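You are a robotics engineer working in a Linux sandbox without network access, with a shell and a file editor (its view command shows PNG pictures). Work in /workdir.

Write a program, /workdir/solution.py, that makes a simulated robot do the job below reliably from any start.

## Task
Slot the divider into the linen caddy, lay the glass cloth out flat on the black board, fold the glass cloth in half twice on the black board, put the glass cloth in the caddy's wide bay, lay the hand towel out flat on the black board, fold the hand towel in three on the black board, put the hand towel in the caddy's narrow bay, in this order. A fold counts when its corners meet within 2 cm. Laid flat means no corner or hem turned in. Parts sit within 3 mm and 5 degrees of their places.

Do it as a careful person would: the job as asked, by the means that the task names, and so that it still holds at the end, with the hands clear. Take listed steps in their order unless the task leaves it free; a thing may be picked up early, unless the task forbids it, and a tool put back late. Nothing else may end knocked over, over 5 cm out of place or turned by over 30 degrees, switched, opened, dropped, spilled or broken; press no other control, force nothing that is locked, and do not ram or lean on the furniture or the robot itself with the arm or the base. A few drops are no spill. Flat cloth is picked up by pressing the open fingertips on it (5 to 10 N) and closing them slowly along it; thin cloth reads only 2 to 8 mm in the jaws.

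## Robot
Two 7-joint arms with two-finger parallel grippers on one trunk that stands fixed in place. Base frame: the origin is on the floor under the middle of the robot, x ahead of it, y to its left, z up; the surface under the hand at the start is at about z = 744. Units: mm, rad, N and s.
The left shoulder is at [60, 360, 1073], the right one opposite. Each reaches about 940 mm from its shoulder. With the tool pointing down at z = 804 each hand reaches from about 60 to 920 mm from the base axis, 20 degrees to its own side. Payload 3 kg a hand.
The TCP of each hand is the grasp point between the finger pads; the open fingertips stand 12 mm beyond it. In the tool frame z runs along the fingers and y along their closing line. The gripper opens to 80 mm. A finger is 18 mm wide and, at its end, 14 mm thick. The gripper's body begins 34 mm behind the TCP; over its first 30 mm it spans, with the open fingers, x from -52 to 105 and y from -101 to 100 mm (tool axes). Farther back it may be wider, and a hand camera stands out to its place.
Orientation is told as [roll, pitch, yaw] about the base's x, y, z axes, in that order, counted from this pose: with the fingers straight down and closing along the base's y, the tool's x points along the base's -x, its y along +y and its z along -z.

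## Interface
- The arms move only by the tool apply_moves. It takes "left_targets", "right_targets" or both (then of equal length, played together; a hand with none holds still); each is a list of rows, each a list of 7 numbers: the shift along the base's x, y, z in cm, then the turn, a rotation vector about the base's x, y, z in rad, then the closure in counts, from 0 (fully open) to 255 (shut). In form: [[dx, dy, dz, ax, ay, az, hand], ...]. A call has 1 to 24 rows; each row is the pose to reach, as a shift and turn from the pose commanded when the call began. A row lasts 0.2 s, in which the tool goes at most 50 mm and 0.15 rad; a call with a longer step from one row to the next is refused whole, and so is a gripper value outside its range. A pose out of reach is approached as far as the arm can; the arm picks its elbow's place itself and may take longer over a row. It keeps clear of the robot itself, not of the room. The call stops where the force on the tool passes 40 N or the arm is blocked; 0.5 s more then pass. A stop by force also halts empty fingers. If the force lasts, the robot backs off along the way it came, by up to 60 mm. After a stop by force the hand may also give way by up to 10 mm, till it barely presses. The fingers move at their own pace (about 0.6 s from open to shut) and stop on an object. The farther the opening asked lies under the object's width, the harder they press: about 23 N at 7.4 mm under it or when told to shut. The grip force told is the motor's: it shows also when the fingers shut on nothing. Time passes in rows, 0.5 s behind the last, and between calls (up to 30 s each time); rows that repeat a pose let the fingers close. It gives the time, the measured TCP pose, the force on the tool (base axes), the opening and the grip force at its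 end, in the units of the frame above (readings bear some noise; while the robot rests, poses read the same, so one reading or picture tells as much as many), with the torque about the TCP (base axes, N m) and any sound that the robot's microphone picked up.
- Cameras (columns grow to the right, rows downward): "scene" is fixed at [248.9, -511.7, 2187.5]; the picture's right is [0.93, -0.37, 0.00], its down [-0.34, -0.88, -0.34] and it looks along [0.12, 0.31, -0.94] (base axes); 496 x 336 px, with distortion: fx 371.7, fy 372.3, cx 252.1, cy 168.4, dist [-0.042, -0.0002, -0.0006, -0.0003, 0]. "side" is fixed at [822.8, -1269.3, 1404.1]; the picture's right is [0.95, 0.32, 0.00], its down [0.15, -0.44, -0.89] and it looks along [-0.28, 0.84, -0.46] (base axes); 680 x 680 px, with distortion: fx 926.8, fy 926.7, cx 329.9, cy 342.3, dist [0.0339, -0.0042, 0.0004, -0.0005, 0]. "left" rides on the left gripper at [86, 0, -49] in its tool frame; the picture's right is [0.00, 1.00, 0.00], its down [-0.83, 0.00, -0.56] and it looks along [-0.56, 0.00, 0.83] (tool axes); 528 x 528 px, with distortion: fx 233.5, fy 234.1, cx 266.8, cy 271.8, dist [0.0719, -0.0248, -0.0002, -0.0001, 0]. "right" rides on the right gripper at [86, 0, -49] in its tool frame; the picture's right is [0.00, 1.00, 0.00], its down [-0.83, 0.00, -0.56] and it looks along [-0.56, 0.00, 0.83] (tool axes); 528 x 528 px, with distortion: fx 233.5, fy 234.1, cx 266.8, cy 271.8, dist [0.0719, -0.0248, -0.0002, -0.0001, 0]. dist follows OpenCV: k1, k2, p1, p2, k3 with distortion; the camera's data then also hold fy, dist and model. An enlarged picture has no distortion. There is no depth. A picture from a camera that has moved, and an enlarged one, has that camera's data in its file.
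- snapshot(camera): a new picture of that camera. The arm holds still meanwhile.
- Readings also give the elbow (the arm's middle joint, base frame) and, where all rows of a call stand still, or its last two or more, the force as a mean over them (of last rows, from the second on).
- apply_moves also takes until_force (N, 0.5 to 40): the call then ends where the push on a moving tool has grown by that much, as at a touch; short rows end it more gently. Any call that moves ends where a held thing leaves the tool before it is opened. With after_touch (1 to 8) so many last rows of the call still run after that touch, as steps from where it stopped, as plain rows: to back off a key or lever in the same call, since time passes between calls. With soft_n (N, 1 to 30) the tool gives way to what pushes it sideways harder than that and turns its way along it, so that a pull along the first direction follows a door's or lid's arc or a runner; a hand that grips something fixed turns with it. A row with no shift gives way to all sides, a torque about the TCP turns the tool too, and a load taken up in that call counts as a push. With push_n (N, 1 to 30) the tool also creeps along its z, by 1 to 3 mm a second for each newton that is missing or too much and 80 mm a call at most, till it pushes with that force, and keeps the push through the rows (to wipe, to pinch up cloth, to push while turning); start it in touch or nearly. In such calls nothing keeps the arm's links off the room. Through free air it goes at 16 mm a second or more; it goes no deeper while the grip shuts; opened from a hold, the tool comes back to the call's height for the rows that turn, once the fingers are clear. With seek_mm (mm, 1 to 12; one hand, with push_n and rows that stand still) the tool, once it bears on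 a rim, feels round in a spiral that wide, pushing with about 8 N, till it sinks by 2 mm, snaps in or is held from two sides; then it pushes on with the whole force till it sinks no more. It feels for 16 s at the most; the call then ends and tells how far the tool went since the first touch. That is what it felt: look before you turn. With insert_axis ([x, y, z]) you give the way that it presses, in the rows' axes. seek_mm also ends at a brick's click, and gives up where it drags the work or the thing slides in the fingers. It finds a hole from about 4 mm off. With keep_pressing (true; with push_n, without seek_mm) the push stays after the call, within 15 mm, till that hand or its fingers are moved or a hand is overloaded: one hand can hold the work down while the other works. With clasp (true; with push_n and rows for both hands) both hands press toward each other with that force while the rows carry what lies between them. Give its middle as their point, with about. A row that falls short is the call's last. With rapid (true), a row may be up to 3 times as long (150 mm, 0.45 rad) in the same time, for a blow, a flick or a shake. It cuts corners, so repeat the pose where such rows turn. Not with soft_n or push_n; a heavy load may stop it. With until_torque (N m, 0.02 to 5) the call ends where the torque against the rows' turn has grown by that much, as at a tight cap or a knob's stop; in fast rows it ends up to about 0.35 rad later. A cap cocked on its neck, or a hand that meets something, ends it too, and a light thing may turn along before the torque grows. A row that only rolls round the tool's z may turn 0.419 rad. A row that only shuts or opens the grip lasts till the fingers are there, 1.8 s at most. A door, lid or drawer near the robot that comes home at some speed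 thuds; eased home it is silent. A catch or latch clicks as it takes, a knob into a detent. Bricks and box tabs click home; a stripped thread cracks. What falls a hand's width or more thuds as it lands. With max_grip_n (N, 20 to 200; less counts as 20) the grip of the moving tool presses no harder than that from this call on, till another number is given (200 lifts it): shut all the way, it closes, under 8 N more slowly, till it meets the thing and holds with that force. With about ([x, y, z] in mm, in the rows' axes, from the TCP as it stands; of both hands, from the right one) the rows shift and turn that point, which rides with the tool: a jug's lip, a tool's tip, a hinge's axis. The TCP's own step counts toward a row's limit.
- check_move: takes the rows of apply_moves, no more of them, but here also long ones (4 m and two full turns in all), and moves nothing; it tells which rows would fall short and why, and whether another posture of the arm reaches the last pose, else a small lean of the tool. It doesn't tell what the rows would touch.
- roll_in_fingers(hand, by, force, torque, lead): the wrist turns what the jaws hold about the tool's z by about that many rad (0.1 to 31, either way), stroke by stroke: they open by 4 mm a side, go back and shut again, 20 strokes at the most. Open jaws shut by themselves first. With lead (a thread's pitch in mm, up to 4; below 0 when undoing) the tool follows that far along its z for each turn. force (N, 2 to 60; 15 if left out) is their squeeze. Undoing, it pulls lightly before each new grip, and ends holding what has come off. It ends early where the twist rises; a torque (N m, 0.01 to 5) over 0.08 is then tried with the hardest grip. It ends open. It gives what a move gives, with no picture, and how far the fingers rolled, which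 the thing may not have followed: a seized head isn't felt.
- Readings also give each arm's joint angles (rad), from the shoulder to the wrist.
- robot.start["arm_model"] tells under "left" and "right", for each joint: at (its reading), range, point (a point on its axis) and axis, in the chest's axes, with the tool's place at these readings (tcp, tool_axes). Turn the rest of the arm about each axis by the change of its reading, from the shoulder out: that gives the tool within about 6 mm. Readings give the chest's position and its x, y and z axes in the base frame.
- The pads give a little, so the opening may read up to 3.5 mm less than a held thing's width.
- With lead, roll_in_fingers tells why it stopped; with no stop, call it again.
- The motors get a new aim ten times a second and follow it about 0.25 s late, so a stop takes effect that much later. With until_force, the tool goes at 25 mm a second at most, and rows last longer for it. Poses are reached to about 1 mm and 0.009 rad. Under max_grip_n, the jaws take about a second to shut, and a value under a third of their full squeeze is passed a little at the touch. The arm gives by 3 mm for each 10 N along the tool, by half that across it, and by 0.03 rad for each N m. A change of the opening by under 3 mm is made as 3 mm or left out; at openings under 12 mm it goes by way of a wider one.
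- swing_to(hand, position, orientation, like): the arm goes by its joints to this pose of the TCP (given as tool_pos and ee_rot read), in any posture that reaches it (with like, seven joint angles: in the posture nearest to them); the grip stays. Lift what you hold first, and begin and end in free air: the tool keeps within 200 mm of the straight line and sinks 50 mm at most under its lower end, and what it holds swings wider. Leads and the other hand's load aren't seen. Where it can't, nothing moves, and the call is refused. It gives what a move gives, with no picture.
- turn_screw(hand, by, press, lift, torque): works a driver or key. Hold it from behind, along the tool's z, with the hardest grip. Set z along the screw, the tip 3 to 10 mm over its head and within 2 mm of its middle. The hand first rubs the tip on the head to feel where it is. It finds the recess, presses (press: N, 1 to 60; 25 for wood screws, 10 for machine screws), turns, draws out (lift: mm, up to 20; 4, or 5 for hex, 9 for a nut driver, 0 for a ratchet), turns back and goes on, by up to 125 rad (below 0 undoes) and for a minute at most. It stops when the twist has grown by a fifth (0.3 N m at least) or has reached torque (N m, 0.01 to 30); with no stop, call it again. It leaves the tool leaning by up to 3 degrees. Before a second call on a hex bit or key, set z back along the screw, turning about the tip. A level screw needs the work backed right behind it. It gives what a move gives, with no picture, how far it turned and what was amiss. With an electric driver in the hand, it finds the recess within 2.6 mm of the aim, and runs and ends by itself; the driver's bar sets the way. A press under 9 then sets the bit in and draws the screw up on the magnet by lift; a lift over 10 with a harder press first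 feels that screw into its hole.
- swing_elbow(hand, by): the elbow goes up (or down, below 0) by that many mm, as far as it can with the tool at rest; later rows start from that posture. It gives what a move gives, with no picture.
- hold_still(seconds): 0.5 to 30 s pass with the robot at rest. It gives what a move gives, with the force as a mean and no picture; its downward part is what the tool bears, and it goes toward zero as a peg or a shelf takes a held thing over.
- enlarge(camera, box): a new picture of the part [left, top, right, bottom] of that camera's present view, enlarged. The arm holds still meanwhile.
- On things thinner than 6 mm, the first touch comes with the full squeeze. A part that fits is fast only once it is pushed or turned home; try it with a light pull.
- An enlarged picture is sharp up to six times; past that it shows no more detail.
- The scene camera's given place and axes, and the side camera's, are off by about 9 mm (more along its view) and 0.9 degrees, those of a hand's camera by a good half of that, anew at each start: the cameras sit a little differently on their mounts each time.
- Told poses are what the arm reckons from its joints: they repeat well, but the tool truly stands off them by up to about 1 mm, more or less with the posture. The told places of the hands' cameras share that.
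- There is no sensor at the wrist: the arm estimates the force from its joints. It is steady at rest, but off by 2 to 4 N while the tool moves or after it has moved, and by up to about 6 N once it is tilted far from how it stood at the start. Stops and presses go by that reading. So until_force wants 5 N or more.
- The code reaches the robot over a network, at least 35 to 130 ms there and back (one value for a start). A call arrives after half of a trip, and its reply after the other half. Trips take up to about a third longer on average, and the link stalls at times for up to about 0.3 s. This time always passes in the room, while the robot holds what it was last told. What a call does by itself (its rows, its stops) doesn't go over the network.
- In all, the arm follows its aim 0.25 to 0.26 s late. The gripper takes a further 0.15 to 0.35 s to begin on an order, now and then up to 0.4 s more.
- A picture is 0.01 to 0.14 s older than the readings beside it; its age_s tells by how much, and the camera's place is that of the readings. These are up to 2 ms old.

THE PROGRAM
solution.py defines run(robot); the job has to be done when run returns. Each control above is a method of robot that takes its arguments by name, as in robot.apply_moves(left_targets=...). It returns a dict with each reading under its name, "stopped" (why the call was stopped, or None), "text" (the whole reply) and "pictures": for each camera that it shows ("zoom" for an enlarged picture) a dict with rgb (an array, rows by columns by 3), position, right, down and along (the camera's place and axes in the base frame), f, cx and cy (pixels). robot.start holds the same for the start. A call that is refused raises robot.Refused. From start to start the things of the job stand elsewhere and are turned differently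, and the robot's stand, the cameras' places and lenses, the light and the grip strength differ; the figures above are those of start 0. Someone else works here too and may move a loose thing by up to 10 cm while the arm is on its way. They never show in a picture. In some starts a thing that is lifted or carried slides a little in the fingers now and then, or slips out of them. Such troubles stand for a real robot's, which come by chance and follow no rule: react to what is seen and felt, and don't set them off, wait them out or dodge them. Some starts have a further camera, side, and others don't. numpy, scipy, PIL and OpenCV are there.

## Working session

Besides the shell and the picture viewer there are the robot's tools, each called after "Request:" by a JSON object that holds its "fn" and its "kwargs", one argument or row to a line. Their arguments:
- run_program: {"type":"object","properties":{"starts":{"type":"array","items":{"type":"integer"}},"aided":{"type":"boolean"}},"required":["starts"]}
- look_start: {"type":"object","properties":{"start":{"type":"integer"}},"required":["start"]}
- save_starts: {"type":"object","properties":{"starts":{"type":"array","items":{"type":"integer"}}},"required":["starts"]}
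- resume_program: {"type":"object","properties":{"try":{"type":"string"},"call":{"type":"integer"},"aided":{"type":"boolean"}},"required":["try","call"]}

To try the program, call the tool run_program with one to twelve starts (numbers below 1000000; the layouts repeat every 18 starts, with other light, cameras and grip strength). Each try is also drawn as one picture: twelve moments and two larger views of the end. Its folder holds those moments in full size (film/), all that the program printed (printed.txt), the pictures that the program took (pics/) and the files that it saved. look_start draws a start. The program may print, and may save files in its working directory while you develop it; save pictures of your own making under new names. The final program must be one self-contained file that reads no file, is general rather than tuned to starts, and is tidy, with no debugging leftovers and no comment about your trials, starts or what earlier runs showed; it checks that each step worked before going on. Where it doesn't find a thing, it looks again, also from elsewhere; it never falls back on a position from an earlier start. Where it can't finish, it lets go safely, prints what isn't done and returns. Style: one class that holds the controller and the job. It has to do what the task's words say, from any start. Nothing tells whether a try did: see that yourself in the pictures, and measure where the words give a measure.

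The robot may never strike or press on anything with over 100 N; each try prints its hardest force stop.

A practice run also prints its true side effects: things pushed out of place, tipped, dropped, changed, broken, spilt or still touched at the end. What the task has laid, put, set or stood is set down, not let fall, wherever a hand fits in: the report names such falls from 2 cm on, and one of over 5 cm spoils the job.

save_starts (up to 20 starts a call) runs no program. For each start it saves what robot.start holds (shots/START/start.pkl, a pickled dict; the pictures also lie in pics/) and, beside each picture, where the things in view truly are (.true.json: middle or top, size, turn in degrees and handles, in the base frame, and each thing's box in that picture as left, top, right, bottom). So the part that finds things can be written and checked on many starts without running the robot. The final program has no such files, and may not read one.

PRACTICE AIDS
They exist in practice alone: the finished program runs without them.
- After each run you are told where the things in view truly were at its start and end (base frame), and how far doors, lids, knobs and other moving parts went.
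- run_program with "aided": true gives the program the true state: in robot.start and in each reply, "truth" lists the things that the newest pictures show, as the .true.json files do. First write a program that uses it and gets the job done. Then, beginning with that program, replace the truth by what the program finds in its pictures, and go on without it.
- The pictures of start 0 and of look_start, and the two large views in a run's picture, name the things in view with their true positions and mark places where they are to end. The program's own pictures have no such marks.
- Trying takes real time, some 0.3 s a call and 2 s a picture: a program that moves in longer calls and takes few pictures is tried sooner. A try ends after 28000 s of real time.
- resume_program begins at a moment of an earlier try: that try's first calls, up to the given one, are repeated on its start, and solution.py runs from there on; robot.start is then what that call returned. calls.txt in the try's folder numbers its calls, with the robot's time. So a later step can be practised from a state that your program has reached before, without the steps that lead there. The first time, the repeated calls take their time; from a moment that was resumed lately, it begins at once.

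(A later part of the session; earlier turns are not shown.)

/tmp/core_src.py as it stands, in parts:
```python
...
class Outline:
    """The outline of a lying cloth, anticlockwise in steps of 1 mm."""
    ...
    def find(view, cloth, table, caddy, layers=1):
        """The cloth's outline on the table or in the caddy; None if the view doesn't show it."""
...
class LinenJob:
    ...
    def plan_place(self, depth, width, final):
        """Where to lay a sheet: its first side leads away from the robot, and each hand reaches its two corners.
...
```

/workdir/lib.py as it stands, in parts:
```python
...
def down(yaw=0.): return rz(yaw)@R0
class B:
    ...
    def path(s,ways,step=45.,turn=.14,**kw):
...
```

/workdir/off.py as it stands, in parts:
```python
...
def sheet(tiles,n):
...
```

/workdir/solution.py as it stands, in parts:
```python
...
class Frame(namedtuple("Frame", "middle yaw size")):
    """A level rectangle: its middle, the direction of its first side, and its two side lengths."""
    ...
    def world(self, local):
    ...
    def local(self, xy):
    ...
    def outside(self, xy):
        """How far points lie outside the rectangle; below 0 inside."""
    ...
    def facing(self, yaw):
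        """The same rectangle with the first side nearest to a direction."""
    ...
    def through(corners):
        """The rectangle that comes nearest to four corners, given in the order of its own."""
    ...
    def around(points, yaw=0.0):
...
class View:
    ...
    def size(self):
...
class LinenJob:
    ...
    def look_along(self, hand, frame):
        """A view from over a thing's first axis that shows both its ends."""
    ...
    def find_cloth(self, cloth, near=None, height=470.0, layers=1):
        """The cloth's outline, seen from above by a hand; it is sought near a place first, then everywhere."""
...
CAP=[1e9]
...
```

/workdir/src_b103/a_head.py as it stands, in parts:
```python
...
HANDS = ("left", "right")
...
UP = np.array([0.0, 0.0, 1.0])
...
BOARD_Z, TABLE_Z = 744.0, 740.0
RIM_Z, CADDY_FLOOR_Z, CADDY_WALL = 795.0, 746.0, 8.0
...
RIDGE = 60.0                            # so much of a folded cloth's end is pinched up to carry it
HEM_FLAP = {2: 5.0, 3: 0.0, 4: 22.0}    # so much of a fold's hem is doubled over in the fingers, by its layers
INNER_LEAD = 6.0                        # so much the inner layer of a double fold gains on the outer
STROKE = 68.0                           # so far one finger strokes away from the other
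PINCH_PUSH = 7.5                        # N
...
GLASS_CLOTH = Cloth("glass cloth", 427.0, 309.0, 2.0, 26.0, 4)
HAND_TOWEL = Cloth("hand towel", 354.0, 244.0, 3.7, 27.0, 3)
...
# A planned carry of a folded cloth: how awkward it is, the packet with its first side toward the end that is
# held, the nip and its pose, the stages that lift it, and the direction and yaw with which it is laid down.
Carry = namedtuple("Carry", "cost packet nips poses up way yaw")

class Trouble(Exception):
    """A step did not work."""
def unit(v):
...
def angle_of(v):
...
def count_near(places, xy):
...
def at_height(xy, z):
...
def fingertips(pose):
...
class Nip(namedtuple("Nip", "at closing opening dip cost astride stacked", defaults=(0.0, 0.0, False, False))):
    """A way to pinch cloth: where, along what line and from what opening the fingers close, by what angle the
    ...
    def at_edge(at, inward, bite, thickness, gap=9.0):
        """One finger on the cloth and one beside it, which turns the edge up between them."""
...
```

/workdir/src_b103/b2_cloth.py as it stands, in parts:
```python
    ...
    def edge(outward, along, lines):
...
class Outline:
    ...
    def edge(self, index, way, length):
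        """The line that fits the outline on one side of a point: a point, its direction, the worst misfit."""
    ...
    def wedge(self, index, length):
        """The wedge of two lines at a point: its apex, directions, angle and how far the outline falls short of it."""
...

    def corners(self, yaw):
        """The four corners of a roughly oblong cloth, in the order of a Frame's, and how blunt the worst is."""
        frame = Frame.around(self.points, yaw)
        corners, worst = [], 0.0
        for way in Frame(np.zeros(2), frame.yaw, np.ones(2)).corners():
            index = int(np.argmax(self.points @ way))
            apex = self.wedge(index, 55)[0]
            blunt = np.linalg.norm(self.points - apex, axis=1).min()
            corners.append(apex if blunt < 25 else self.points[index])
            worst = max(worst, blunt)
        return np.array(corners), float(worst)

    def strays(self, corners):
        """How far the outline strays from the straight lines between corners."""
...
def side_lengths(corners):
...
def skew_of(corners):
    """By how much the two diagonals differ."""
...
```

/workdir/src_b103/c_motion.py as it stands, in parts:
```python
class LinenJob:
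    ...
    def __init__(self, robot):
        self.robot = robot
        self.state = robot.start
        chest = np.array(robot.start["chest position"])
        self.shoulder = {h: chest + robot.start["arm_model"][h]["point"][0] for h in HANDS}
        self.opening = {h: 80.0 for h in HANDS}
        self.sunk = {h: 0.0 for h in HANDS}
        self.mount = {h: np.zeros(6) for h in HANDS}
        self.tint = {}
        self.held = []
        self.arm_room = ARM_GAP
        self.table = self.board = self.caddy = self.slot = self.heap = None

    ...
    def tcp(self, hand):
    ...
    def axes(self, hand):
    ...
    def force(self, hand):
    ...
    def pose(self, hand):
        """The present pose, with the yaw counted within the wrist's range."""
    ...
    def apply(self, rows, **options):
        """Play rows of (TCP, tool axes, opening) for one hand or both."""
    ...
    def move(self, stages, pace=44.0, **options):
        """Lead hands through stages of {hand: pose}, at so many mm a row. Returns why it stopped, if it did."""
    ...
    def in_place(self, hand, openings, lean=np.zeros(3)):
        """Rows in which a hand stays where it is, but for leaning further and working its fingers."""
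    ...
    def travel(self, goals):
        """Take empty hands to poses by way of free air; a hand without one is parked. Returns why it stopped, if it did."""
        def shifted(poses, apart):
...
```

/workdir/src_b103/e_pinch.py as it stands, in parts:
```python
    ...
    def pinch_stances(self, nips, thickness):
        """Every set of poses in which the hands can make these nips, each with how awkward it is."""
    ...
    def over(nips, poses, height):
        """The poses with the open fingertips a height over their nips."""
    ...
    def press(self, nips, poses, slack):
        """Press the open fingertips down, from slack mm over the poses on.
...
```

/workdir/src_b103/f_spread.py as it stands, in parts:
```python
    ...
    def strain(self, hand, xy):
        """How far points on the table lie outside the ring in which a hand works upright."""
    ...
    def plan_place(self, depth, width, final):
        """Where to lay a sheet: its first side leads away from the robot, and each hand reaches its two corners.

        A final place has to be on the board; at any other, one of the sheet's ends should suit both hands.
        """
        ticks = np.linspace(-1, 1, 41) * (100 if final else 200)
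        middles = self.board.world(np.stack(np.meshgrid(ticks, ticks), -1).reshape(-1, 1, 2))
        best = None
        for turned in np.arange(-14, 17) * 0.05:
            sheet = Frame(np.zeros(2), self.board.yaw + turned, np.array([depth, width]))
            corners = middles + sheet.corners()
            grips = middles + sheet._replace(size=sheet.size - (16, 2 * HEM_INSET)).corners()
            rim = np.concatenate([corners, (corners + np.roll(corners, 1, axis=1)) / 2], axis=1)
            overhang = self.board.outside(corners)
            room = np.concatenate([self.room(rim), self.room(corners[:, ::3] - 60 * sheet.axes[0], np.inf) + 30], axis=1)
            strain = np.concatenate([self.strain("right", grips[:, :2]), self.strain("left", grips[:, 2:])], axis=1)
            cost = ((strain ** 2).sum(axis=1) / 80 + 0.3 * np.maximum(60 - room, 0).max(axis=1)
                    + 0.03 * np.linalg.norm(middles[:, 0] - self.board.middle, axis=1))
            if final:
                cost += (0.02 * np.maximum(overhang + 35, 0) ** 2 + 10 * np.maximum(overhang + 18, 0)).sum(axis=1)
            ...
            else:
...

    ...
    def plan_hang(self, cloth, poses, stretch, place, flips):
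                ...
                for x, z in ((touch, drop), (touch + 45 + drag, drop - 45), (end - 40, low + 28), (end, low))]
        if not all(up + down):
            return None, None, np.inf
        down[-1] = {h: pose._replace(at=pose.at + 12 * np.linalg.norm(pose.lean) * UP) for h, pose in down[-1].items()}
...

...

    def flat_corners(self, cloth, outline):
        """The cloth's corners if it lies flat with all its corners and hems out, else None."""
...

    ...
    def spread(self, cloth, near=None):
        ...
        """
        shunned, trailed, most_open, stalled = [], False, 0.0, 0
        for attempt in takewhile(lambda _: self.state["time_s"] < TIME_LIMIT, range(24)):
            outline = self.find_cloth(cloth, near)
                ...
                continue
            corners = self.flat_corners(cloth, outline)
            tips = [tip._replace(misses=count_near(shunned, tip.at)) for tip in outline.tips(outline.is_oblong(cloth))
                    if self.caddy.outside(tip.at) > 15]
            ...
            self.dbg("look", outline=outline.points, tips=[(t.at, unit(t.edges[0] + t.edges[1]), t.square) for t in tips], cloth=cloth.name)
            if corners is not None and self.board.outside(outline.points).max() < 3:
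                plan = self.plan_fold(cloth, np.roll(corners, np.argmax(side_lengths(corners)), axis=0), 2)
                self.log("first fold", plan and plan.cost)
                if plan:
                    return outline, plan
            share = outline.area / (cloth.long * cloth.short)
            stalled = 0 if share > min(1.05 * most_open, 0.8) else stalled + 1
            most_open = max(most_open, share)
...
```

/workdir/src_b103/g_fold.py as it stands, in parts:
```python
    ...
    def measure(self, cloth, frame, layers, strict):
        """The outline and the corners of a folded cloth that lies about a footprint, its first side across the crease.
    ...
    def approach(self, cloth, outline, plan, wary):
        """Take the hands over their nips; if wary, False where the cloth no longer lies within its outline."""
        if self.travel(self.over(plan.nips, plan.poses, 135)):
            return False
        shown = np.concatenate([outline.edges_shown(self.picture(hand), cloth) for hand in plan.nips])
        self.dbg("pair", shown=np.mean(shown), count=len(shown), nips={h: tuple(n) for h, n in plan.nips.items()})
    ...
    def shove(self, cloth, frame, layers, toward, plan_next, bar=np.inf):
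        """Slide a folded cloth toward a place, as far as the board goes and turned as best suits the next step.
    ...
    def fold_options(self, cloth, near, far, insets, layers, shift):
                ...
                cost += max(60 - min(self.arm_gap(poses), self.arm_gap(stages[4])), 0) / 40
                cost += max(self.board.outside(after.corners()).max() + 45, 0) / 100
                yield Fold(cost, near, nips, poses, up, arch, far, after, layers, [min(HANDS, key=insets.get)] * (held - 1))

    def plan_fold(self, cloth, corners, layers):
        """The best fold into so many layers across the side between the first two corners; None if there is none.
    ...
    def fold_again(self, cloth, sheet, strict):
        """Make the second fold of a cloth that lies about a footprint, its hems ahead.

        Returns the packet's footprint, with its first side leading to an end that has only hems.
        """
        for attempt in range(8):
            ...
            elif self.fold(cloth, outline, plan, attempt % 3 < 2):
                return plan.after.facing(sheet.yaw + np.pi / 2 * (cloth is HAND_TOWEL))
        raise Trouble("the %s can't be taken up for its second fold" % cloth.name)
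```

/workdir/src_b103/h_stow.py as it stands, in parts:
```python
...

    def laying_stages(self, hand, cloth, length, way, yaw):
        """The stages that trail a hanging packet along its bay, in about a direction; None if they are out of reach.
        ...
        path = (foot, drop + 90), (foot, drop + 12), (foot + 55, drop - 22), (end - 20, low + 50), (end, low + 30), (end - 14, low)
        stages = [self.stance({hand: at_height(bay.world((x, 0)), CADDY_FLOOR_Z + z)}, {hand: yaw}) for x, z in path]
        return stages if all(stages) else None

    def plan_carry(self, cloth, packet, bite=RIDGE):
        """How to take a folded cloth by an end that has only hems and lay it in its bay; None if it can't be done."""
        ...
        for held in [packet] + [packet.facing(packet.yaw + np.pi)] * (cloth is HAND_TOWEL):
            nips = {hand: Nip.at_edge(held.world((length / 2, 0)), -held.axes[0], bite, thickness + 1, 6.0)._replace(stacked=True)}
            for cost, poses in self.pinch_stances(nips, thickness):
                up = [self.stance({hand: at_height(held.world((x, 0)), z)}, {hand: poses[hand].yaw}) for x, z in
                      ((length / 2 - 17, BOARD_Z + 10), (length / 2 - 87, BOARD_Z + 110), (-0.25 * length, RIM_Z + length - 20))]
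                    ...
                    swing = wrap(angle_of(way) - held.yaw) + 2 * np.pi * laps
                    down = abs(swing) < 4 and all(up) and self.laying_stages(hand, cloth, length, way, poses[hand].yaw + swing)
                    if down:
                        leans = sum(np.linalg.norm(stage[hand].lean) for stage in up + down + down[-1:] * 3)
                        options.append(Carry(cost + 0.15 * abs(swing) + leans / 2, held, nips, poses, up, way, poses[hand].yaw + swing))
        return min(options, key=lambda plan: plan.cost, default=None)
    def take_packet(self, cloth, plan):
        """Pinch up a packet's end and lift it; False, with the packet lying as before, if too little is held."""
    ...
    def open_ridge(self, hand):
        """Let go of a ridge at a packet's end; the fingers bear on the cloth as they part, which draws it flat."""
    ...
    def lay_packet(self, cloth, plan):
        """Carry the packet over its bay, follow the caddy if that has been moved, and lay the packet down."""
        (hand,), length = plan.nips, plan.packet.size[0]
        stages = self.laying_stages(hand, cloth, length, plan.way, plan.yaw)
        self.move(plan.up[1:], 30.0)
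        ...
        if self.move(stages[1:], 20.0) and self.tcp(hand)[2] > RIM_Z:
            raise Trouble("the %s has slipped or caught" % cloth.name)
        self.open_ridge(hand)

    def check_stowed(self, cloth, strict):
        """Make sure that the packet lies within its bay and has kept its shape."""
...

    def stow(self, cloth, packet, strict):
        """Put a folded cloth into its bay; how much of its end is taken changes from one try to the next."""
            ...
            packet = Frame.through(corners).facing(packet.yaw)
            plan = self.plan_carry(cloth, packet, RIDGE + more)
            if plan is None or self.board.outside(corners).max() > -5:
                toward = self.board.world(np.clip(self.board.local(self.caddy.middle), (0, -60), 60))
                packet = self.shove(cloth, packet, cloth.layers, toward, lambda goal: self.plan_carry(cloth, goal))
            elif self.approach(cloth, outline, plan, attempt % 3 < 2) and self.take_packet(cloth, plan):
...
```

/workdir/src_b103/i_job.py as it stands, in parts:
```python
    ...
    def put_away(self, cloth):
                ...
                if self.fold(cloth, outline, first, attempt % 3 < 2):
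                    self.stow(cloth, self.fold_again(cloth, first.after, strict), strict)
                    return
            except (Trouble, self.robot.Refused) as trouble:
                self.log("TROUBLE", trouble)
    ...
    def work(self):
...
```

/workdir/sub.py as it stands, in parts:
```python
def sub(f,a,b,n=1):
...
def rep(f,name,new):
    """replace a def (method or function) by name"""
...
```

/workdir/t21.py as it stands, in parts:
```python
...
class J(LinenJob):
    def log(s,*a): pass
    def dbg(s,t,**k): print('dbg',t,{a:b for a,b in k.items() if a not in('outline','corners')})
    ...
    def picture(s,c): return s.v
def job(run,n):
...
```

```bash
cd /workdir; python3 f13.py '101*,102*,103*' h | sed 's/\.\([] ]\)/\1/g; s/  */ /g; s/_start/:/; s/ fold.*//'; grep -n "corners(" src/*.py | grep "\[1\]\|blunt" | cut -c1-140; grep -n "class Nip" -A28 src/*.py | cut -d- -f3- | cut -c1-170
```

```text
1.5 101:97 285 bl [1 1 1 1] b2 [2 4 4 0] seen [ 5 -4 -2 7] true [-1 -6 -7 4] z [9 9 7 4] off [4 8 9 1] sk 3 st 5
1.6 102:118 728 bl [1 1 1 2] b2 [2 1 0 1] seen [12 3 7 9] true [ 3 -3 0 4] z [3 7 7 9] off [6 7 5 1] sk 3 st 4
1.8 101:92 400 bl [0 1 2 0] b2 [0 1 2 2] seen [6 6 1 2] true [ 2 4 -3 1] z [10 5 3 9] off [2 3 3 4] sk 10 st 2
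1.9 103:120 538 bl [1 2 1 2] b2 [1 1 1 3] seen [4 3 1 6] true [ 0 0 -2 4] z [ 5 10 5 3] off [2 3 3 2] sk 2 st 2
1.9 102:123 727 bl [1 1 2 1] b2 [2 1 3 2] seen [1 3 4 7] true [-1 -1 -1 4] z [7 3 3 9] off [2 3 5 3] sk 2 st 4
2.0 103:141 608 bl [0 2 1 0] b2 [1 2 0 1] seen [-1 7 -0 0] true [-4 4 -4 -1] z [9 5 8 8] off [2 1 1 3] sk 0 st 3
2.1 103:140 638 bl [1 1 2 2] b2 [1 1 3 2] seen [-0 1 3 6] true [-2 -1 -1 5] z [3 4 4 3] off [2 1 3 3] sk 8 st 4
2.1 102:116 327 bl [1 1 2 2] b2 [1 0 2 2] seen [6 2 4 7] true [ 3 -0 1 4] z [3 4 3 3] off [2 1 2 2] sk 8 st 3
2.3 102:122 322 bl [2 2 2 1] b2 [2 1 3 1] seen [5 3 5 7] true [ 2 -0 1 5] z [3 4 3 3] off [3 4 2 2] sk 5 st 2
2.3 102:112 343 bl [1 1 2 1] b2 [0 1 3 0] seen [5 2 6 8] true [ 1 -2 1 5] z [6 4 5 5] off [2 5 6 0] sk 1 st 3
2.4 102:118 387 bl [1 2 1 1] b2 [1 1 1 1] seen [11 8 9 10] true [3 0 3 5] z [3 7 3 5] off [5 9 4 2] sk 5 st 3
2.4 102:118 523 bl [1 1 2 0] b2 [1 0 4 0] seen [-14 11 5 4] true [-22 3 -2 -1] z [ 6 8 3 12] off [4 8 6 2] sk 13 st 6
2.4 102:121 356 bl [1 2 1 2] b2 [2 2 1 2] seen [4 1 4 7] true [-2 -4 -1 1] z [9 8 4 8] off [4 7 5 2] sk 1 st 4
2.5 103:126 361 bl [1 2 2 1] b2 [1 2 2 0] seen [ 7 8 3 -3] true [-1 4 -1 -4] z [9 6 4 8] off [3 5 4 2] sk 0 st 4
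2.5 102:123 370 bl [3 2 1 1] b2 [1 2 3 1] seen [6 1 2 7] true [ 2 -4 0 4] z [3 3 4 4] off [1 4 5 1] sk 2 st 3
2.6 102:122 471 bl [1 0 0 3] b2 [1 1 1 2] seen [ 1 -2 2 8] true [-2 -4 -1 4] z [3 8 8 4] off [3 2 1 3] sk 3 st 4
2.7 102:124 419 bl [1 1 3 1] b2 [2 0 1 1] seen [0 6 6 7] true [-4 3 1 3] z [3 7 3 5] off [1 3 5 3] sk 2 st 3
2.7 102:122 611 bl [2 1 1 3] b2 [3 3 3 2] seen [-0 1 4 7] true [-5 -2 -1 3] z [3 6 9 3] off [5 5 3 3] sk 7 st 6
2.7 103:117 605 bl [1 3 2 3] b2 [1 3 2 4] seen [7 2 6 7] true [ 3 -2 -0 3] z [3 3 4 3] off [2 4 3 5] sk 7 st 4
2.9 101:106 371 bl [1 1 3 0] b2 [2 1 2 1] seen [-2 8 4 1] true [-7 5 1 -2] z [13 5 3 6] off [4 2 4 4] sk 1 st 4
2.9 102:109 337 bl [3 1 3 1] b2 [1 0 3 1] seen [-5 8 5 1] true [-9 5 -1 -5] z [7 4 3 9] off [1 3 6 3] sk 1 st 4
3.0 102:123 582 bl [2 1 2 3] b2 [1 2 1 3] seen [3 5 5 5] true [-2 1 -2 3] z [3 6 5 3] off [1 6 3 4] sk 9 st 2
3.1 103:119 354 bl [1 3 2 1] b2 [0 3 1 0] seen [ 4 7 6 -2] true [-1 3 1 -3] z [5 9 4 9] off [3 5 4 3] sk 3 st 3
3.2 102:123 426 bl [2 1 3 2] b2 [2 1 4 2] seen [4 2 7 8] true [ 2 -2 1 3] z [3 3 3 3] off [2 2 6 2] sk 4 st 3
3.3 102:118 661 bl [2 3 3 3] b2 [3 4 3 3] seen [7 2 7 9] true [-1 -9 2 3] z [ 3 12 3 3] off [ 7 12 7 1] sk 5 st 7
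3.5 103:141 415 bl [1 3 4 2] b2 [1 1 4 1] seen [ 1 3 -0 8] true [ 0 -1 -3 6] z [3 3 3 3] off [2 4 3 2] sk 2 st 6
3.5 101:102 367 bl [1 1 4 2] b2 [2 0 3 2] seen [1 4 6 6] true [-1 1 1 5] z [3 9 3 6] off [3 1 4 5] sk 3 st 3
4.1 102:108 590 bl [3 2 4 1] b2 [1 3 3 2] seen [3 5 6 7] true [-4 -3 3 3] z [3 9 3 9] off [1 6 7 4] sk 7 st 5
4.3 103:140 519 bl [2 2 4 1] b2 [2 4 4 0] seen [4 2 0 6] true [-1 -4 -4 4] z [3 5 3 7] off [2 5 5 2] sk 15 st 4
src/f_spread.py:216:        corners, blunt = outline.corners(self.board.yaw)
src/g_fold.py:13:        self.dbg("measured", outline=outline.points, layers=layers, strict=strict, errors=errors.ravel() * leeway, skew=ske
src/h_stow.py:90:        area, length = outline.area / size.prod(), side_lengths(outline.corners(bay.yaw)[0]).max() / size[1]
src/a_head.py:167:class Nip(namedtuple("Nip", "at closing opening dip cost astride stacked", defaults=(0.0, 0.0, False, False))):
    """A way to pinch cloth: where, along what line and from what opening the fingers close, by what angle the
    finger behind dips under the one ahead, how much less it is liked than the best way, whether both
    fingers stand beside the cloth, and whether they have to take several hems at once."""

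    @staticmethod
    def at_edge(at, inward, bite, thickness, gap=9.0):
        """One finger on the cloth and one beside it, which turns the edge up between them."""
        return Nip(at + (bite - gap) / 2 * inward, inward, bite + gap, (thickness + 1) / (bite + gap + FINGER))

    def fingers(self):
        return self.at + np.outer((1, -1), self.closing) * (self.opening + FINGER) / 2


class Arch(namedtuple("Arch", "goals way rise pull yaws peek")):
    """The way of two hands over a fold: where the fingertips end, the direction, the height, the yaws, and by
    how much the hands lean on the way so as to see ahead."""

    def moved(self, shifts):
        """The arch with its two goals shifted, but as far apart as before."""
        left, right = (self.goals[hand] + at_height(shift, 0.0) for hand, shift in zip(HANDS, shifts))
        half = unit(left - right) * np.linalg.norm(self.goals["left"] - self.goals["right"]) / 2
        return self._replace(goals={hand: (left + right) / 2 + SIDE[hand] * half for hand in HANDS})
```

```bash
cd /workdir; cat > /tmp/p.py <<'E'
import sys;sys.path.insert(0,'/workdir')
from sub import *
# strokes
rep('src/e_pinch.py','smooth','''    def stroke(self, ends, thickness, run=56.0):
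        """Pin the cloth with one finger and stroke it out with the other, for each hand along a way to a place on its edge."""
        nips = {h: Nip(at - run * way, way, 80.0 - STROKE, 0.02 + 0.005 * thickness) for h, (at, way) in ends.items()}
        caged = any(self.caddy.outside(nip.at) < 0 for nip in nips.values())
        poses = min((poses for _, poses in self.pinch_stances(nips, thickness + 11 * caged)), default=None,
                    key=lambda poses: sum(abs(poses[h].yaw - self.pose(h).yaw) for h in poses))
        if poses and not self.travel(self.over(nips, poses, 60)) and self.press(nips, poses, 2.0):
            self.log("pinned", [(fingertips(self.pose(h))[2] - BOARD_Z, self.force(h)) for h in nips])
            rows = {h: self.in_place(h, np.minimum(np.linspace(80 - STROKE, 100, 10)[1:], 80)) for h in nips}
            self.apply({h: [(at + at_height((gap - nip.opening) / 2 * nip.closing, 0.0), axes, gap) for at, axes, gap in rows[h]]
                        for h, nip in nips.items()}, push_n=PINCH_PUSH)
            self.move([self.shifted(nips, 120 * UP)])

    def smooth(self, sheet, thickness):
        """Stroke out the hem that lies ahead, near its two corners."""
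        places = sheet.world([(sheet.size[0] / 2, side * (sheet.size[1] / 2 - 22)) for side in (1, -1)])
        places = sorted(places, key=lambda xy: xy @ (self.tcp("right") - self.tcp("left"))[:2])
        self.stroke({h: (at, sheet.axes[0]) for h, at in zip(HANDS, places)}, thickness)
''')
sub('src/b2_cloth.py','''    def corners(self, yaw):
        """The four corners of a roughly oblong cloth, in the order of a Frame's, and how blunt the worst is."""
        frame = Frame.around(self.points, yaw)
        corners, worst = [], 0.0
        for way in Frame(np.zeros(2), frame.yaw, np.ones(2)).corners():
            index = int(np.argmax(self.points @ way))
            apex = self.wedge(index, 55)[0]
            blunt = np.linalg.norm(self.points - apex, axis=1).min()
            corners.append(apex if blunt < 25 else self.points[index])
            worst = max(worst, blunt)
        return np.array(corners), float(worst)
''','''    def corners(self, yaw, reach=55):
        """The four corners of a roughly oblong cloth, in the order of a Frame's, and how much is missing of each."""
        frame = Frame.around(self.points, yaw)
        corners, blunt = [], []
        for way in Frame(np.zeros(2), frame.yaw, np.ones(2)).corners():
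            index = int(np.argmax(self.points @ way))
            apex = self.wedge(index, reach)[0]
            blunt.append(np.linalg.norm(self.points - apex, axis=1).min())
            corners.append(apex if blunt[-1] < 25 else self.points[index])
        return np.array(corners), np.array(blunt)
''')
rep('src/f_spread.py','flat_corners','''    def flatness(self, cloth, outline):
        """A spread cloth's corners, how much is missing of each, and how far its shape is off: below 1 if it lies flat."""
        corners, blunt = outline.corners(self.board.yaw)
        blunt, sides = np.maximum(blunt, outline.corners(self.board.yaw, 110)[1]), side_lengths(corners)
        errors = sides - np.roll([cloth.long, cloth.short] * 2, int(sides[0] < sides[1]))
        self.log("flat?", errors, skew_of(corners), blunt, outline.strays(corners), outline.area / cloth.long / cloth.short, self.board.outside(outline.points).max())
        return corners, blunt, max(-errors.min() / 10, errors.max() / 16, skew_of(corners) / 20, blunt.max() / 8.5,
                                   outline.strays(corners) / 12, (1 - outline.area / (cloth.long * cloth.short)) / 0.04)

    def stroke_corners(self, cloth, corners, blunt):
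        """Stroke out those corners of a sheet that have curled up."""
        for k in np.flatnonzero(blunt > CURLED):
            way = unit(unit(corners[k] - corners[k - 1]) + unit(corners[k] - corners[k - 3]))
            self.stroke({min(HANDS, key=lambda h: self.strain(h, corners[k] - 30 * way)): (corners[k], way)}, cloth.layer, 64.0)
            self.dbg("ironed", at=corners[k], blunt=blunt[k], pic=self.picture("scene").size)
''')
sub('src/f_spread.py','''        shunned, trailed, most_open, stalled = [], False, 0.0, 0
''','''        shunned, trailed, stroked, most_open, stalled, leeway = [], False, False, 0.0, 0, 1.0
''')
sub('src/f_spread.py','''            corners = self.flat_corners(cloth, outline)
''','')
sub('src/f_spread.py','''            if corners is not None and self.board.outside(outline.points).max() < 3:
                plan = self.plan_fold(cloth, np.roll(corners, np.argmax(side_lengths(corners)), axis=0), 2)
                self.log("first fold", plan and plan.cost)
                if plan:
                    return outline, plan
            share = outline.area / (cloth.long * cloth.short)
''','''            corners, blunt, flaw = self.flatness(cloth, outline)
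            if flaw < 2.6 and self.board.outside(outline.points).max() < 3:
                if blunt.max() > CURLED and not stroked:
                    self.stroke_corners(cloth, corners, blunt)
                    near, stroked = outline.middle, True
                    continue
                plan = flaw < leeway and self.plan_fold(cloth, np.roll(corners, np.argmax(side_lengths(corners)), axis=0), 2)
                self.log("first fold", flaw, plan and plan.cost)
                if plan and plan.cost < 9:
                    return outline, plan
                leeway = min(leeway + 0.15, 1.6)
            share, stroked, self.missed = outline.area / (cloth.long * cloth.short), False, []
''')
sub('src/f_spread.py','''            rim = np.concatenate([corners, (corners + np.roll(corners, 1, axis=1)) / 2], axis=1)
''','''            rim = np.concatenate([corners + share * (np.roll(corners, 1, axis=1) - corners) for share in np.arange(4) / 4], axis=1)
''')
sub('src/f_spread.py','''        if not all(up + down):
''','''        if not all(up + down) or min(self.caddy.outside(fingertips(last[h])) for h in HANDS for last in down[2:]) < 24:
''')
sub('src/a_head.py','''STROKE = 68.0 ''','''CURLED = 4.8                            # a corner of which more is missing is stroked out
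STROKE = 68.0 ''')
sub('src/a_head.py','''HEM_FLAP = ''','''RIDGE_ASIDE = 20.0                      # and so far from its middle, toward its loose corners
HEM_FLAP = ''')
sub('src/c_motion.py','''        self.held = []
''','''        self.held, self.missed = [], []
''')
# folding
sub('src/g_fold.py','''        if self.travel(self.over(plan.nips, plan.poses, 135)):
            return False
''','''        poses = self.over(plan.nips, plan.poses, 135)
        if self.travel(poses) and max(np.linalg.norm(self.tcp(h) - poses[h].at) for h in poses) > 30:
            return False
''')
sub('src/g_fold.py','''                cost += max(self.board.outside(after.corners()).max() + 45, 0) / 100
''','''                cost += max(self.board.outside(after.corners()).max() + 45, 0) / 100 + 3 * count_near(self.missed, near["left"])
''')
sub('src/g_fold.py','''        Returns the packet's footprint, with its first side leading to an end that has only hems.
''','''        Returns the packet's footprint, with its first side leading to an end that has only hems, and how far to
        the left that end is best held.
''')
sub('src/g_fold.py','''                return plan.after.facing(sheet.yaw + np.pi / 2 * (cloth is HAND_TOWEL))
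''','''                packet = plan.after.facing(sheet.yaw + np.pi / 2 * (cloth is HAND_TOWEL))
                return packet, RIDGE_ASIDE * (cloth is GLASS_CLOTH) * plan.after.axes[0] @ packet.axes[1]
''')
sub('src/i_job.py','''                    self.stow(cloth, self.fold_again(cloth, first.after, strict), strict)
                    return
''','''                    self.missed = []
                    return self.stow(cloth, *self.fold_again(cloth, first.after, strict), strict)
                self.missed += first.near.values()
''')
# stowing
f='src/h_stow.py'
sub(f,'def laying_stages(self, hand, cloth, length, way, yaw):','def laying_stages(self, hand, cloth, length, aside, way, yaw):')
sub(f,'at_height(bay.world((x, 0)), CADDY_FLOOR_Z + z)','at_height(bay.world((x, aside)), CADDY_FLOOR_Z + z)')
sub(f,'def plan_carry(self, cloth, packet, bite=RIDGE):','def plan_carry(self, cloth, packet, aside, bite=RIDGE):')
sub(f,'Nip.at_edge(held.world((length / 2, 0))','Nip.at_edge(held.world((length / 2, aside))')
sub(f,'at_height(held.world((x, 0)), z)','at_height(held.world((x, aside)), z)')
sub(f,'self.laying_stages(hand, cloth, length, way, poses','self.laying_stages(hand, cloth, length, aside, way, poses')
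sub(f,'held, nips, poses, up, way,','held, nips, poses, up, aside, way,')
s=open(f).read().replace('length, plan.way, plan.yaw)','length, plan.aside, plan.way, plan.yaw)');open(f,'w').write(s)
sub(f,'''            raise Trouble("the %s has slipped or caught" % cloth.name)
        self.open_ridge(hand)
''','''            raise Trouble("the %s has slipped or caught" % cloth.name)
        self.open_ridge(hand)
        self.after_lay(cloth, plan)
''')
sub(f,'def stow(self, cloth, packet, strict):','def stow(self, cloth, packet, aside, strict):')
sub(f,'self.plan_carry(cloth, packet, RIDGE + more)','self.plan_carry(cloth, packet, aside, RIDGE + more)')
sub(f,'self.plan_carry(cloth, goal))','self.plan_carry(cloth, goal, aside))')
sub('src/a_head.py','''# held, the nip and its pose, the stages that lift it, and the direction and yaw with which it is laid down.
Carry = namedtuple("Carry", "cost packet nips poses up way yaw")''','''# held, the nip and its pose, the stages that lift it, how far to the left it is held, and the direction and yaw
# with which it is laid down.
Carry = namedtuple("Carry", "cost packet nips poses up aside way yaw")''')
E
python3 /tmp/p.py
cat > exp/e36.py <<'E'
CAP[0]=2350
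PATIENCE=0
class Exp(Dev):
    fake=None;kind=0
    def bay(s,cloth): return s.fake or super().bay(cloth)
    def after_lay(s,cloth,plan):
        if cloth is HAND_TOWEL: return
        bay=s.bay(cloth).facing(angle_of(plan.way));s.look_along('right',bay);s.dbg('cyc',stage='opened',bay=tuple(bay))
        for kind in (s.kind,1-s.kind)[:1+(s.cyc%2)]:
            if kind==0: s.stroke({'right':(bay.world((104,plan.aside)),bay.axes[0])},4.0,72.0)
            else: s.stroke({'right':(bay.world((104,s.sg*56)),bay.axes[0])},4.0,72.0)
            s.look_along('right',bay);s.dbg('cyc',stage='stroke%d'%kind,bay=tuple(bay))
    def stow(s,cloth,packet,aside,strict):
        if cloth is HAND_TOWEL: return super().stow(cloth,packet,aside,True)
        s.sg=np.sign(aside);rng=np.random.default_rng(s.k);offs=list(np.roll([0,20,38],s.k%3))*3
        for s.cyc in range(5):
            last=s.cyc==4 or time.time()-s.robot.t0>2000
            s.fake=None if last else Frame(s.board.world(np.clip(s.board.local(s.caddy.middle),(0,-60),60)),s.caddy.yaw,np.array([290.,196.]))
            s.kind=int(rng.integers(2));off=offs[s.cyc]*s.sg
            for attempt,more in enumerate((2,10,6,10)):
                outline,corners=s.measure(cloth,packet.facing(packet.yaw+np.pi/2),4,False) if not s.cyc else (lambda o:(o,o.corners(packet.yaw)[0]))(s.find_cloth(cloth,packet.middle,380.,4))
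                packet=Frame.through(corners).facing(packet.yaw)
                plan=s.plan_carry(cloth,packet,off,RIDGE+more)
                s.dbg('cyc',stage='before',packet=tuple(packet),off=float(off),sg=float(s.sg),cyc=s.cyc,real=last)
                if plan is None:
                    toward=s.board.world(np.clip(s.board.local(s.caddy.middle),(0,-60),60))
                    packet=s.shove(cloth,packet,4,toward,lambda g:s.plan_carry(cloth,g,off))
                elif s.approach(cloth,outline,plan,attempt<2) and s.take_packet(cloth,plan):
                    s.lay_packet(cloth,plan);bay=s.bay(cloth).facing(angle_of(plan.way));packet=Frame(bay.middle,bay.yaw,packet.size);break
            if last: break
        s.fake=None
        s.check_stowed(cloth,False)
    def main(s): s.work()
E
./mk.sh e36; python3 /tmp/undef.py solution.py; cat t21.py | head -50; grep -n "flat_corners" *.py src/*.py | grep -v solution
```

```text
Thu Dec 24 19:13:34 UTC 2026
self.?  {'at', 'closing', '_replace', 'yaw', 'goals'}
unused {'__getattr__', 'json', 'jaws', 'restore'}
from off import *
import copy
class Mock:
    class Refused(Exception):pass
    def __init__(s):
        s.start=pickle.load(open(sorted(glob.glob('shots/0/start.pkl'))[0],'rb'));s.st={k:v for k,v in s.start.items()};s.st['stopped']=None;s.st['text']='';s.n=0
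    def apply_moves(s,**k):
        st=dict(s.st);s.n+=1
        for h in HANDS:
            r=k.get(h+'_targets')
            if r:
                assert len(r)<=24
                a=np.array([[0]*7]+r);lim=3 if k.get('rapid') else 1
                assert np.linalg.norm(np.diff(a[:,:3],axis=0),axis=1).max()<=5*lim,a
                st[h+'_tool_pos']=np.array(st[h+'_tool_pos'])+10*a[-1,:3]
                st[h+'_ee_rot']=(Rotation.from_rotvec(a[-1,3:6])*Rotation.from_euler('xyz',st[h+'_ee_rot'])).as_euler('xyz')
                st[h+'_width']=max(80*(1-a[-1,6]/255),4);st[h+'_force']=[0,0,7.5*('push_n' in k)]
                st['time_s']+=.2*len(r)/len([x for x in k if 'targets' in x])
        s.st=st;return st
    def swing_to(s,**k): return s.st
class J(LinenJob):
    def log(s,*a): pass
    def dbg(s,t,**k): print('dbg',t,{a:b for a,b in k.items() if a not in('outline','corners')})
    def untwist(s):pass
    def picture(s,c): return s.v
def job(run,n):
    v,d=vw(run,n);j=J(Mock());e=d['extra']
    for k in('board','caddy','table'): setattr(j,k,Frame(*e[k]))
    j.slot=e['slot'];j.v=v;return j,v
for run in sorted(glob.glob('runs/101_*'))[:7]:
    D=dbgs(run)
    for d in [x for x in D if x['tag']=='measured'][:4:3]+[x for x in D if x['tag']=='stowed'][:1]:
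        j,v=job(run,d['n']);cl=GLASS_CLOTH if 'glass' in d['truth']['name'] else HAND_TOWEL;L=d.get('layers',cl.layers)
        o=Outline.find(v,cl,j.table,j.caddy,L);print(run,d['tag'],L,o.is_doubled(cl),o.wrinkled())
        j.find_cloth=lambda *a:o
        if d['tag']=='measured':
            try: j.measure(cl,Frame.through(np.array(d['corners'])),L,True)
            except Trouble as t: print(t)
        else:
            j.find_caddy=lambda:0;j.look_along=lambda *a:v
            try: j.check_stowed(cl,True)
            except Trouble as t: print(t)
        t=time.time();print('shake',j.shake_out(cl,o),j.robot.n,'%.1fs'%(time.time()-t))
    pl=j.plan_place(427,309,True);j.travel({});n=j.robot.n;j.smooth(pl,2.);print('smooth',j.robot.n-n,j.tcp('left'),j.tcp('right'),pl)
```

```bash
cd /workdir; head -20 off.py; sed -n '1,/^    j.slot=e/p' t21.py > t23.py; cat >> t23.py <<'E'
for run,n in(('103_start110',479),('103_start129',257),('103_start115',630),('102_start114',184),('103_start142',335),('103_start136',426),('102_start109',173),('102_start122',130)):
    j,v=job('runs/'+run,n);cl=GLASS_CLOTH;o=Outline.find(v,cl,j.table,j.caddy);c,b,f=j.flatness(cl,o);print(run,b,f)
    j.dbg=lambda *a,**k:print('   ironed',j.robot.n,j.tcp('left').round(),j.tcp('right').round())
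    j.stroke_corners(cl,c,b+10);j.dbg=lambda *a,**k:0
    t=time.time();p=j.plan_fold(cl,np.roll(c,np.argmax(side_lengths(c)),axis=0),2);print('  plan',p.cost,p.near['left']);j.missed+=p.near.values()
    p=j.plan_fold(cl,np.roll(c,np.argmax(side_lengths(c)),axis=0),2);print('  plan',p.cost,p.near['left'],time.time()-t)
    t=time.time();print('  ',j.plan_place(309,477,False),time.time()-t)
    for yaw in(0,np.pi):
        bay=j.bay(cl).facing(yaw)
        for y in(-56,0,56):
            n=j.robot.n;j.stroke({'right':(bay.world((104,y)),bay.axes[0])},4.,72.);print(j.robot.n-n,end=' ')
    print()
E
timeout 500 python3 t23.py 2>&1 | cut -c1-170
```

```text
import glob,pickle,os,sys,time
import numpy as np,cv2
from mont import *
np.set_printoptions(precision=2,suppress=True,linewidth=200)
for f in sorted(glob.glob('/workdir/src/[a-y]*_*.py')): pass
_src=''.join(open(f).read() for f in sorted(glob.glob('/workdir/src/[a-y]*_*.py')))
open('/tmp/core_src.py','w').write(_src)
exec(compile(_src,'/tmp/core_src.py','exec'))
def load(f):
    d=pickle.load(open(f,'rb'));d['pic']['rgb']=np.ascontiguousarray(cv2.imdecode(d['pic']['rgb'],1)[:,:,::-1]);d['file']=f;return d
def loadrun(r): return [load(f) for f in sorted(glob.glob(r+'/p*.pkl'))]
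def vw(run,n):
    """View as the program saw it (zooms take the gain of the previous picture)"""
    d=load(run+'/p%04d.pkl'%n);e=d['extra'];c=d['cam'];v=View(d['pic'],e['mount'].get(c),e['tint'].get(c,1.))
    if d['pic']['f']>245 and c in HANDS:
        for m in range(n-1,n-4,-1):
            if os.path.exists(run+'/p%04d.pkl'%m): v.gain=vw(run,m)[0].gain;break
    else:
        rgb=v.rgb;top=is_green(cv2.blur(rgb,(5,5)))&prism_mask(v,Frame(*e['table']),TABLE_Z,TABLE_Z)
        if top.sum()>200:v.gain=v.gain*100/np.percentile(rgb[top][:,1],60)
103_start110 [9.77 1.76 3.78 2.76] 1.1499865638976516
   ironed 5 [ 339. -115.  883.] [ 353. -633. 1080.]
   ironed 10 [ 353.  633. 1080.] [ 731. -113.  883.]
   ironed 15 [718. 160. 883.] [ 353. -633. 1080.]
   ironed 20 [331. 149. 883.] [ 353. -633. 1080.]
  plan 5.551115123125783e-17 [738.24 181.85]
  plan 0.15999999999999995 [309.04 170.4 ] 0.38240957260131836
   Frame(middle=array([465.87,  58.42]), yaw=np.float64(-0.0985855531934539), size=array([309, 477])) 0.29537391662597656
5 5 5 5 5 5 
103_start129 [ 6.55  2.19 13.6   2.78] 1.6001106479830691
   ironed 5 [ 353.  633. 1080.] [ 407. -391.  883.]
   ironed 10 [ 353.  633. 1080.] [ 795. -371.  883.]
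   ironed 15 [ 353.  633. 1080.] [ 779. -109.  883.]
   ironed 20 [ 397. -119.  883.] [ 353. -633. 1080.]
  plan 0.09156601847719026 [375.17 -97.98]
  plan 3.0915660184771903 [375.17 -97.98] 0.28345799446105957
   Frame(middle=array([ 534.42, -221.73]), yaw=np.float64(0.0008922824948447403), size=array([309, 477])) 0.2878077030181885
5 5 5 5 5 5 
103_start115 [ 2.89  2.14 13.89  2.62] 1.6343818414833349
   ironed 5 [ 407. -106.  883.] [ 353. -633. 1080.]
   ironed 10 [ 353.  633. 1080.] [ 799. -117.  883.]
   ironed 15 [802. 138. 883.] [ 353. -633. 1080.]
   ironed 20 [412. 163. 883.] [ 353. -633. 1080.]
  plan 0.16000000000000006 [391.07 185.13]
  plan 0.8 [823.87 158.93] 0.45271968841552734
   Frame(middle=array([634.08,  88.3 ]), yaw=np.float64(-0.20071717259526475), size=array([309, 477])) 0.1992805004119873
5 5 5 5 5 5 
102_start114 [11.33  4.84  3.04  1.17] 1.3328075423835655
   ironed 5 [ 407. -116.  883.] [ 353. -633. 1080.]
   ironed 10 [ 353.  633. 1080.] [ 791. -120.  883.]
   ironed 15 [797. 145. 883.] [ 353. -633. 1080.]
   ironed 20 [408. 157. 883.] [ 353. -633. 1080.]
  plan 0.15999999999999995 [387.19 178.82]
  plan 0.16 [819.2 165.6] 0.2782571315765381
   Frame(middle=array([505.45,  77.84]), yaw=np.float64(0.00034273711209326574), size=array([309, 477])) 0.19812726974487305
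5 5 5 5 5 5 
103_start142 [4.94 4.81 3.26 1.63] 0.5808539684342917
   ironed 5 [ 353.  633. 1080.] [ 340. -427.  883.]
   ironed 10 [ 353.  633. 1080.] [ 731. -398.  883.]
   ironed 15 [ 353.  633. 1080.] [ 702. -124.  883.]
   ironed 20 [ 314. -158.  883.] [ 353. -633. 1080.]
  plan 0.16000000000000003 [ 290.59 -138.99]
  plan 0.5387434662203339 [ 721.36 -100.86] 0.36037230491638184
   Frame(middle=array([ 504.95, -222.21]), yaw=np.float64(-0.049368753919951595), size=array([309, 477])) 0.19749212265014648
5 5 5 5 5 5 
103_start136 [9.31 9.52 3.82 2.6 ] 1.119724225129816
   ironed 5 [ 351. -203.  883.] [ 353. -633. 1080.]
   ironed 10 [ 353.  633. 1080.] [ 738. -176.  883.]
   ironed 15 [721.  84. 883.] [ 353. -633. 1080.]
   ironed 20 [332.  54. 883.] [ 353. -633. 1080.]
  plan 0.0 [741.08 107.04]
  plan 0.16 [308.49  74.21] 0.21644330024719238
   Frame(middle=array([575.22, -11.86]), yaw=np.float64(-0.3492928139496074), size=array([309, 477])) 0.1949465274810791
5 5 5 5 5 5 
102_start109 [6.45 3.08 1.11 0.62] 0.7584023468166984
   ironed 5 [ 452. -175.  883.] [ 353. -633. 1080.]
   ironed 10 [ 353.  633. 1080.] [ 842. -176.  883.]
   ironed 15 [843. 100. 883.] [ 353. -633. 1080.]
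   ironed 20 [452. 100. 883.] [ 353. -633. 1080.]
  plan 0.16 [430.58 121.81]
  plan 3.16 [430.58 121.81] 0.1765904426574707
   Frame(middle=array([645.95,  27.95]), yaw=np.float64(-0.04966305633647922), size=array([309, 477])) 0.20381379127502441
5 5 5 5 5 5 
102_start122 [2.46 0.47 5.2  0.5 ] 0.6112792390762601
   ironed 5 [ 353.  633. 1080.] [ 352. -536.  883.]
   ironed 10 [ 353.  633. 1080.] [ 735. -467.  883.]
   ironed 15 [ 353.  633. 1080.] [ 697. -203.  883.]
   ironed 20 [ 312. -264.  883.] [ 353. -633. 1080.]
  plan 0.26131553498511456 [ 287.46 -246.34]
  plan 3.2613155349851146 [ 287.46 -246.34] 0.2880582809448242
   Frame(middle=array([ 445.15, -322.47]), yaw=np.float64(-0.0011311683992289898), size=array([309, 477])) 0.20111680030822754
5 5 5 5 5 5 
```

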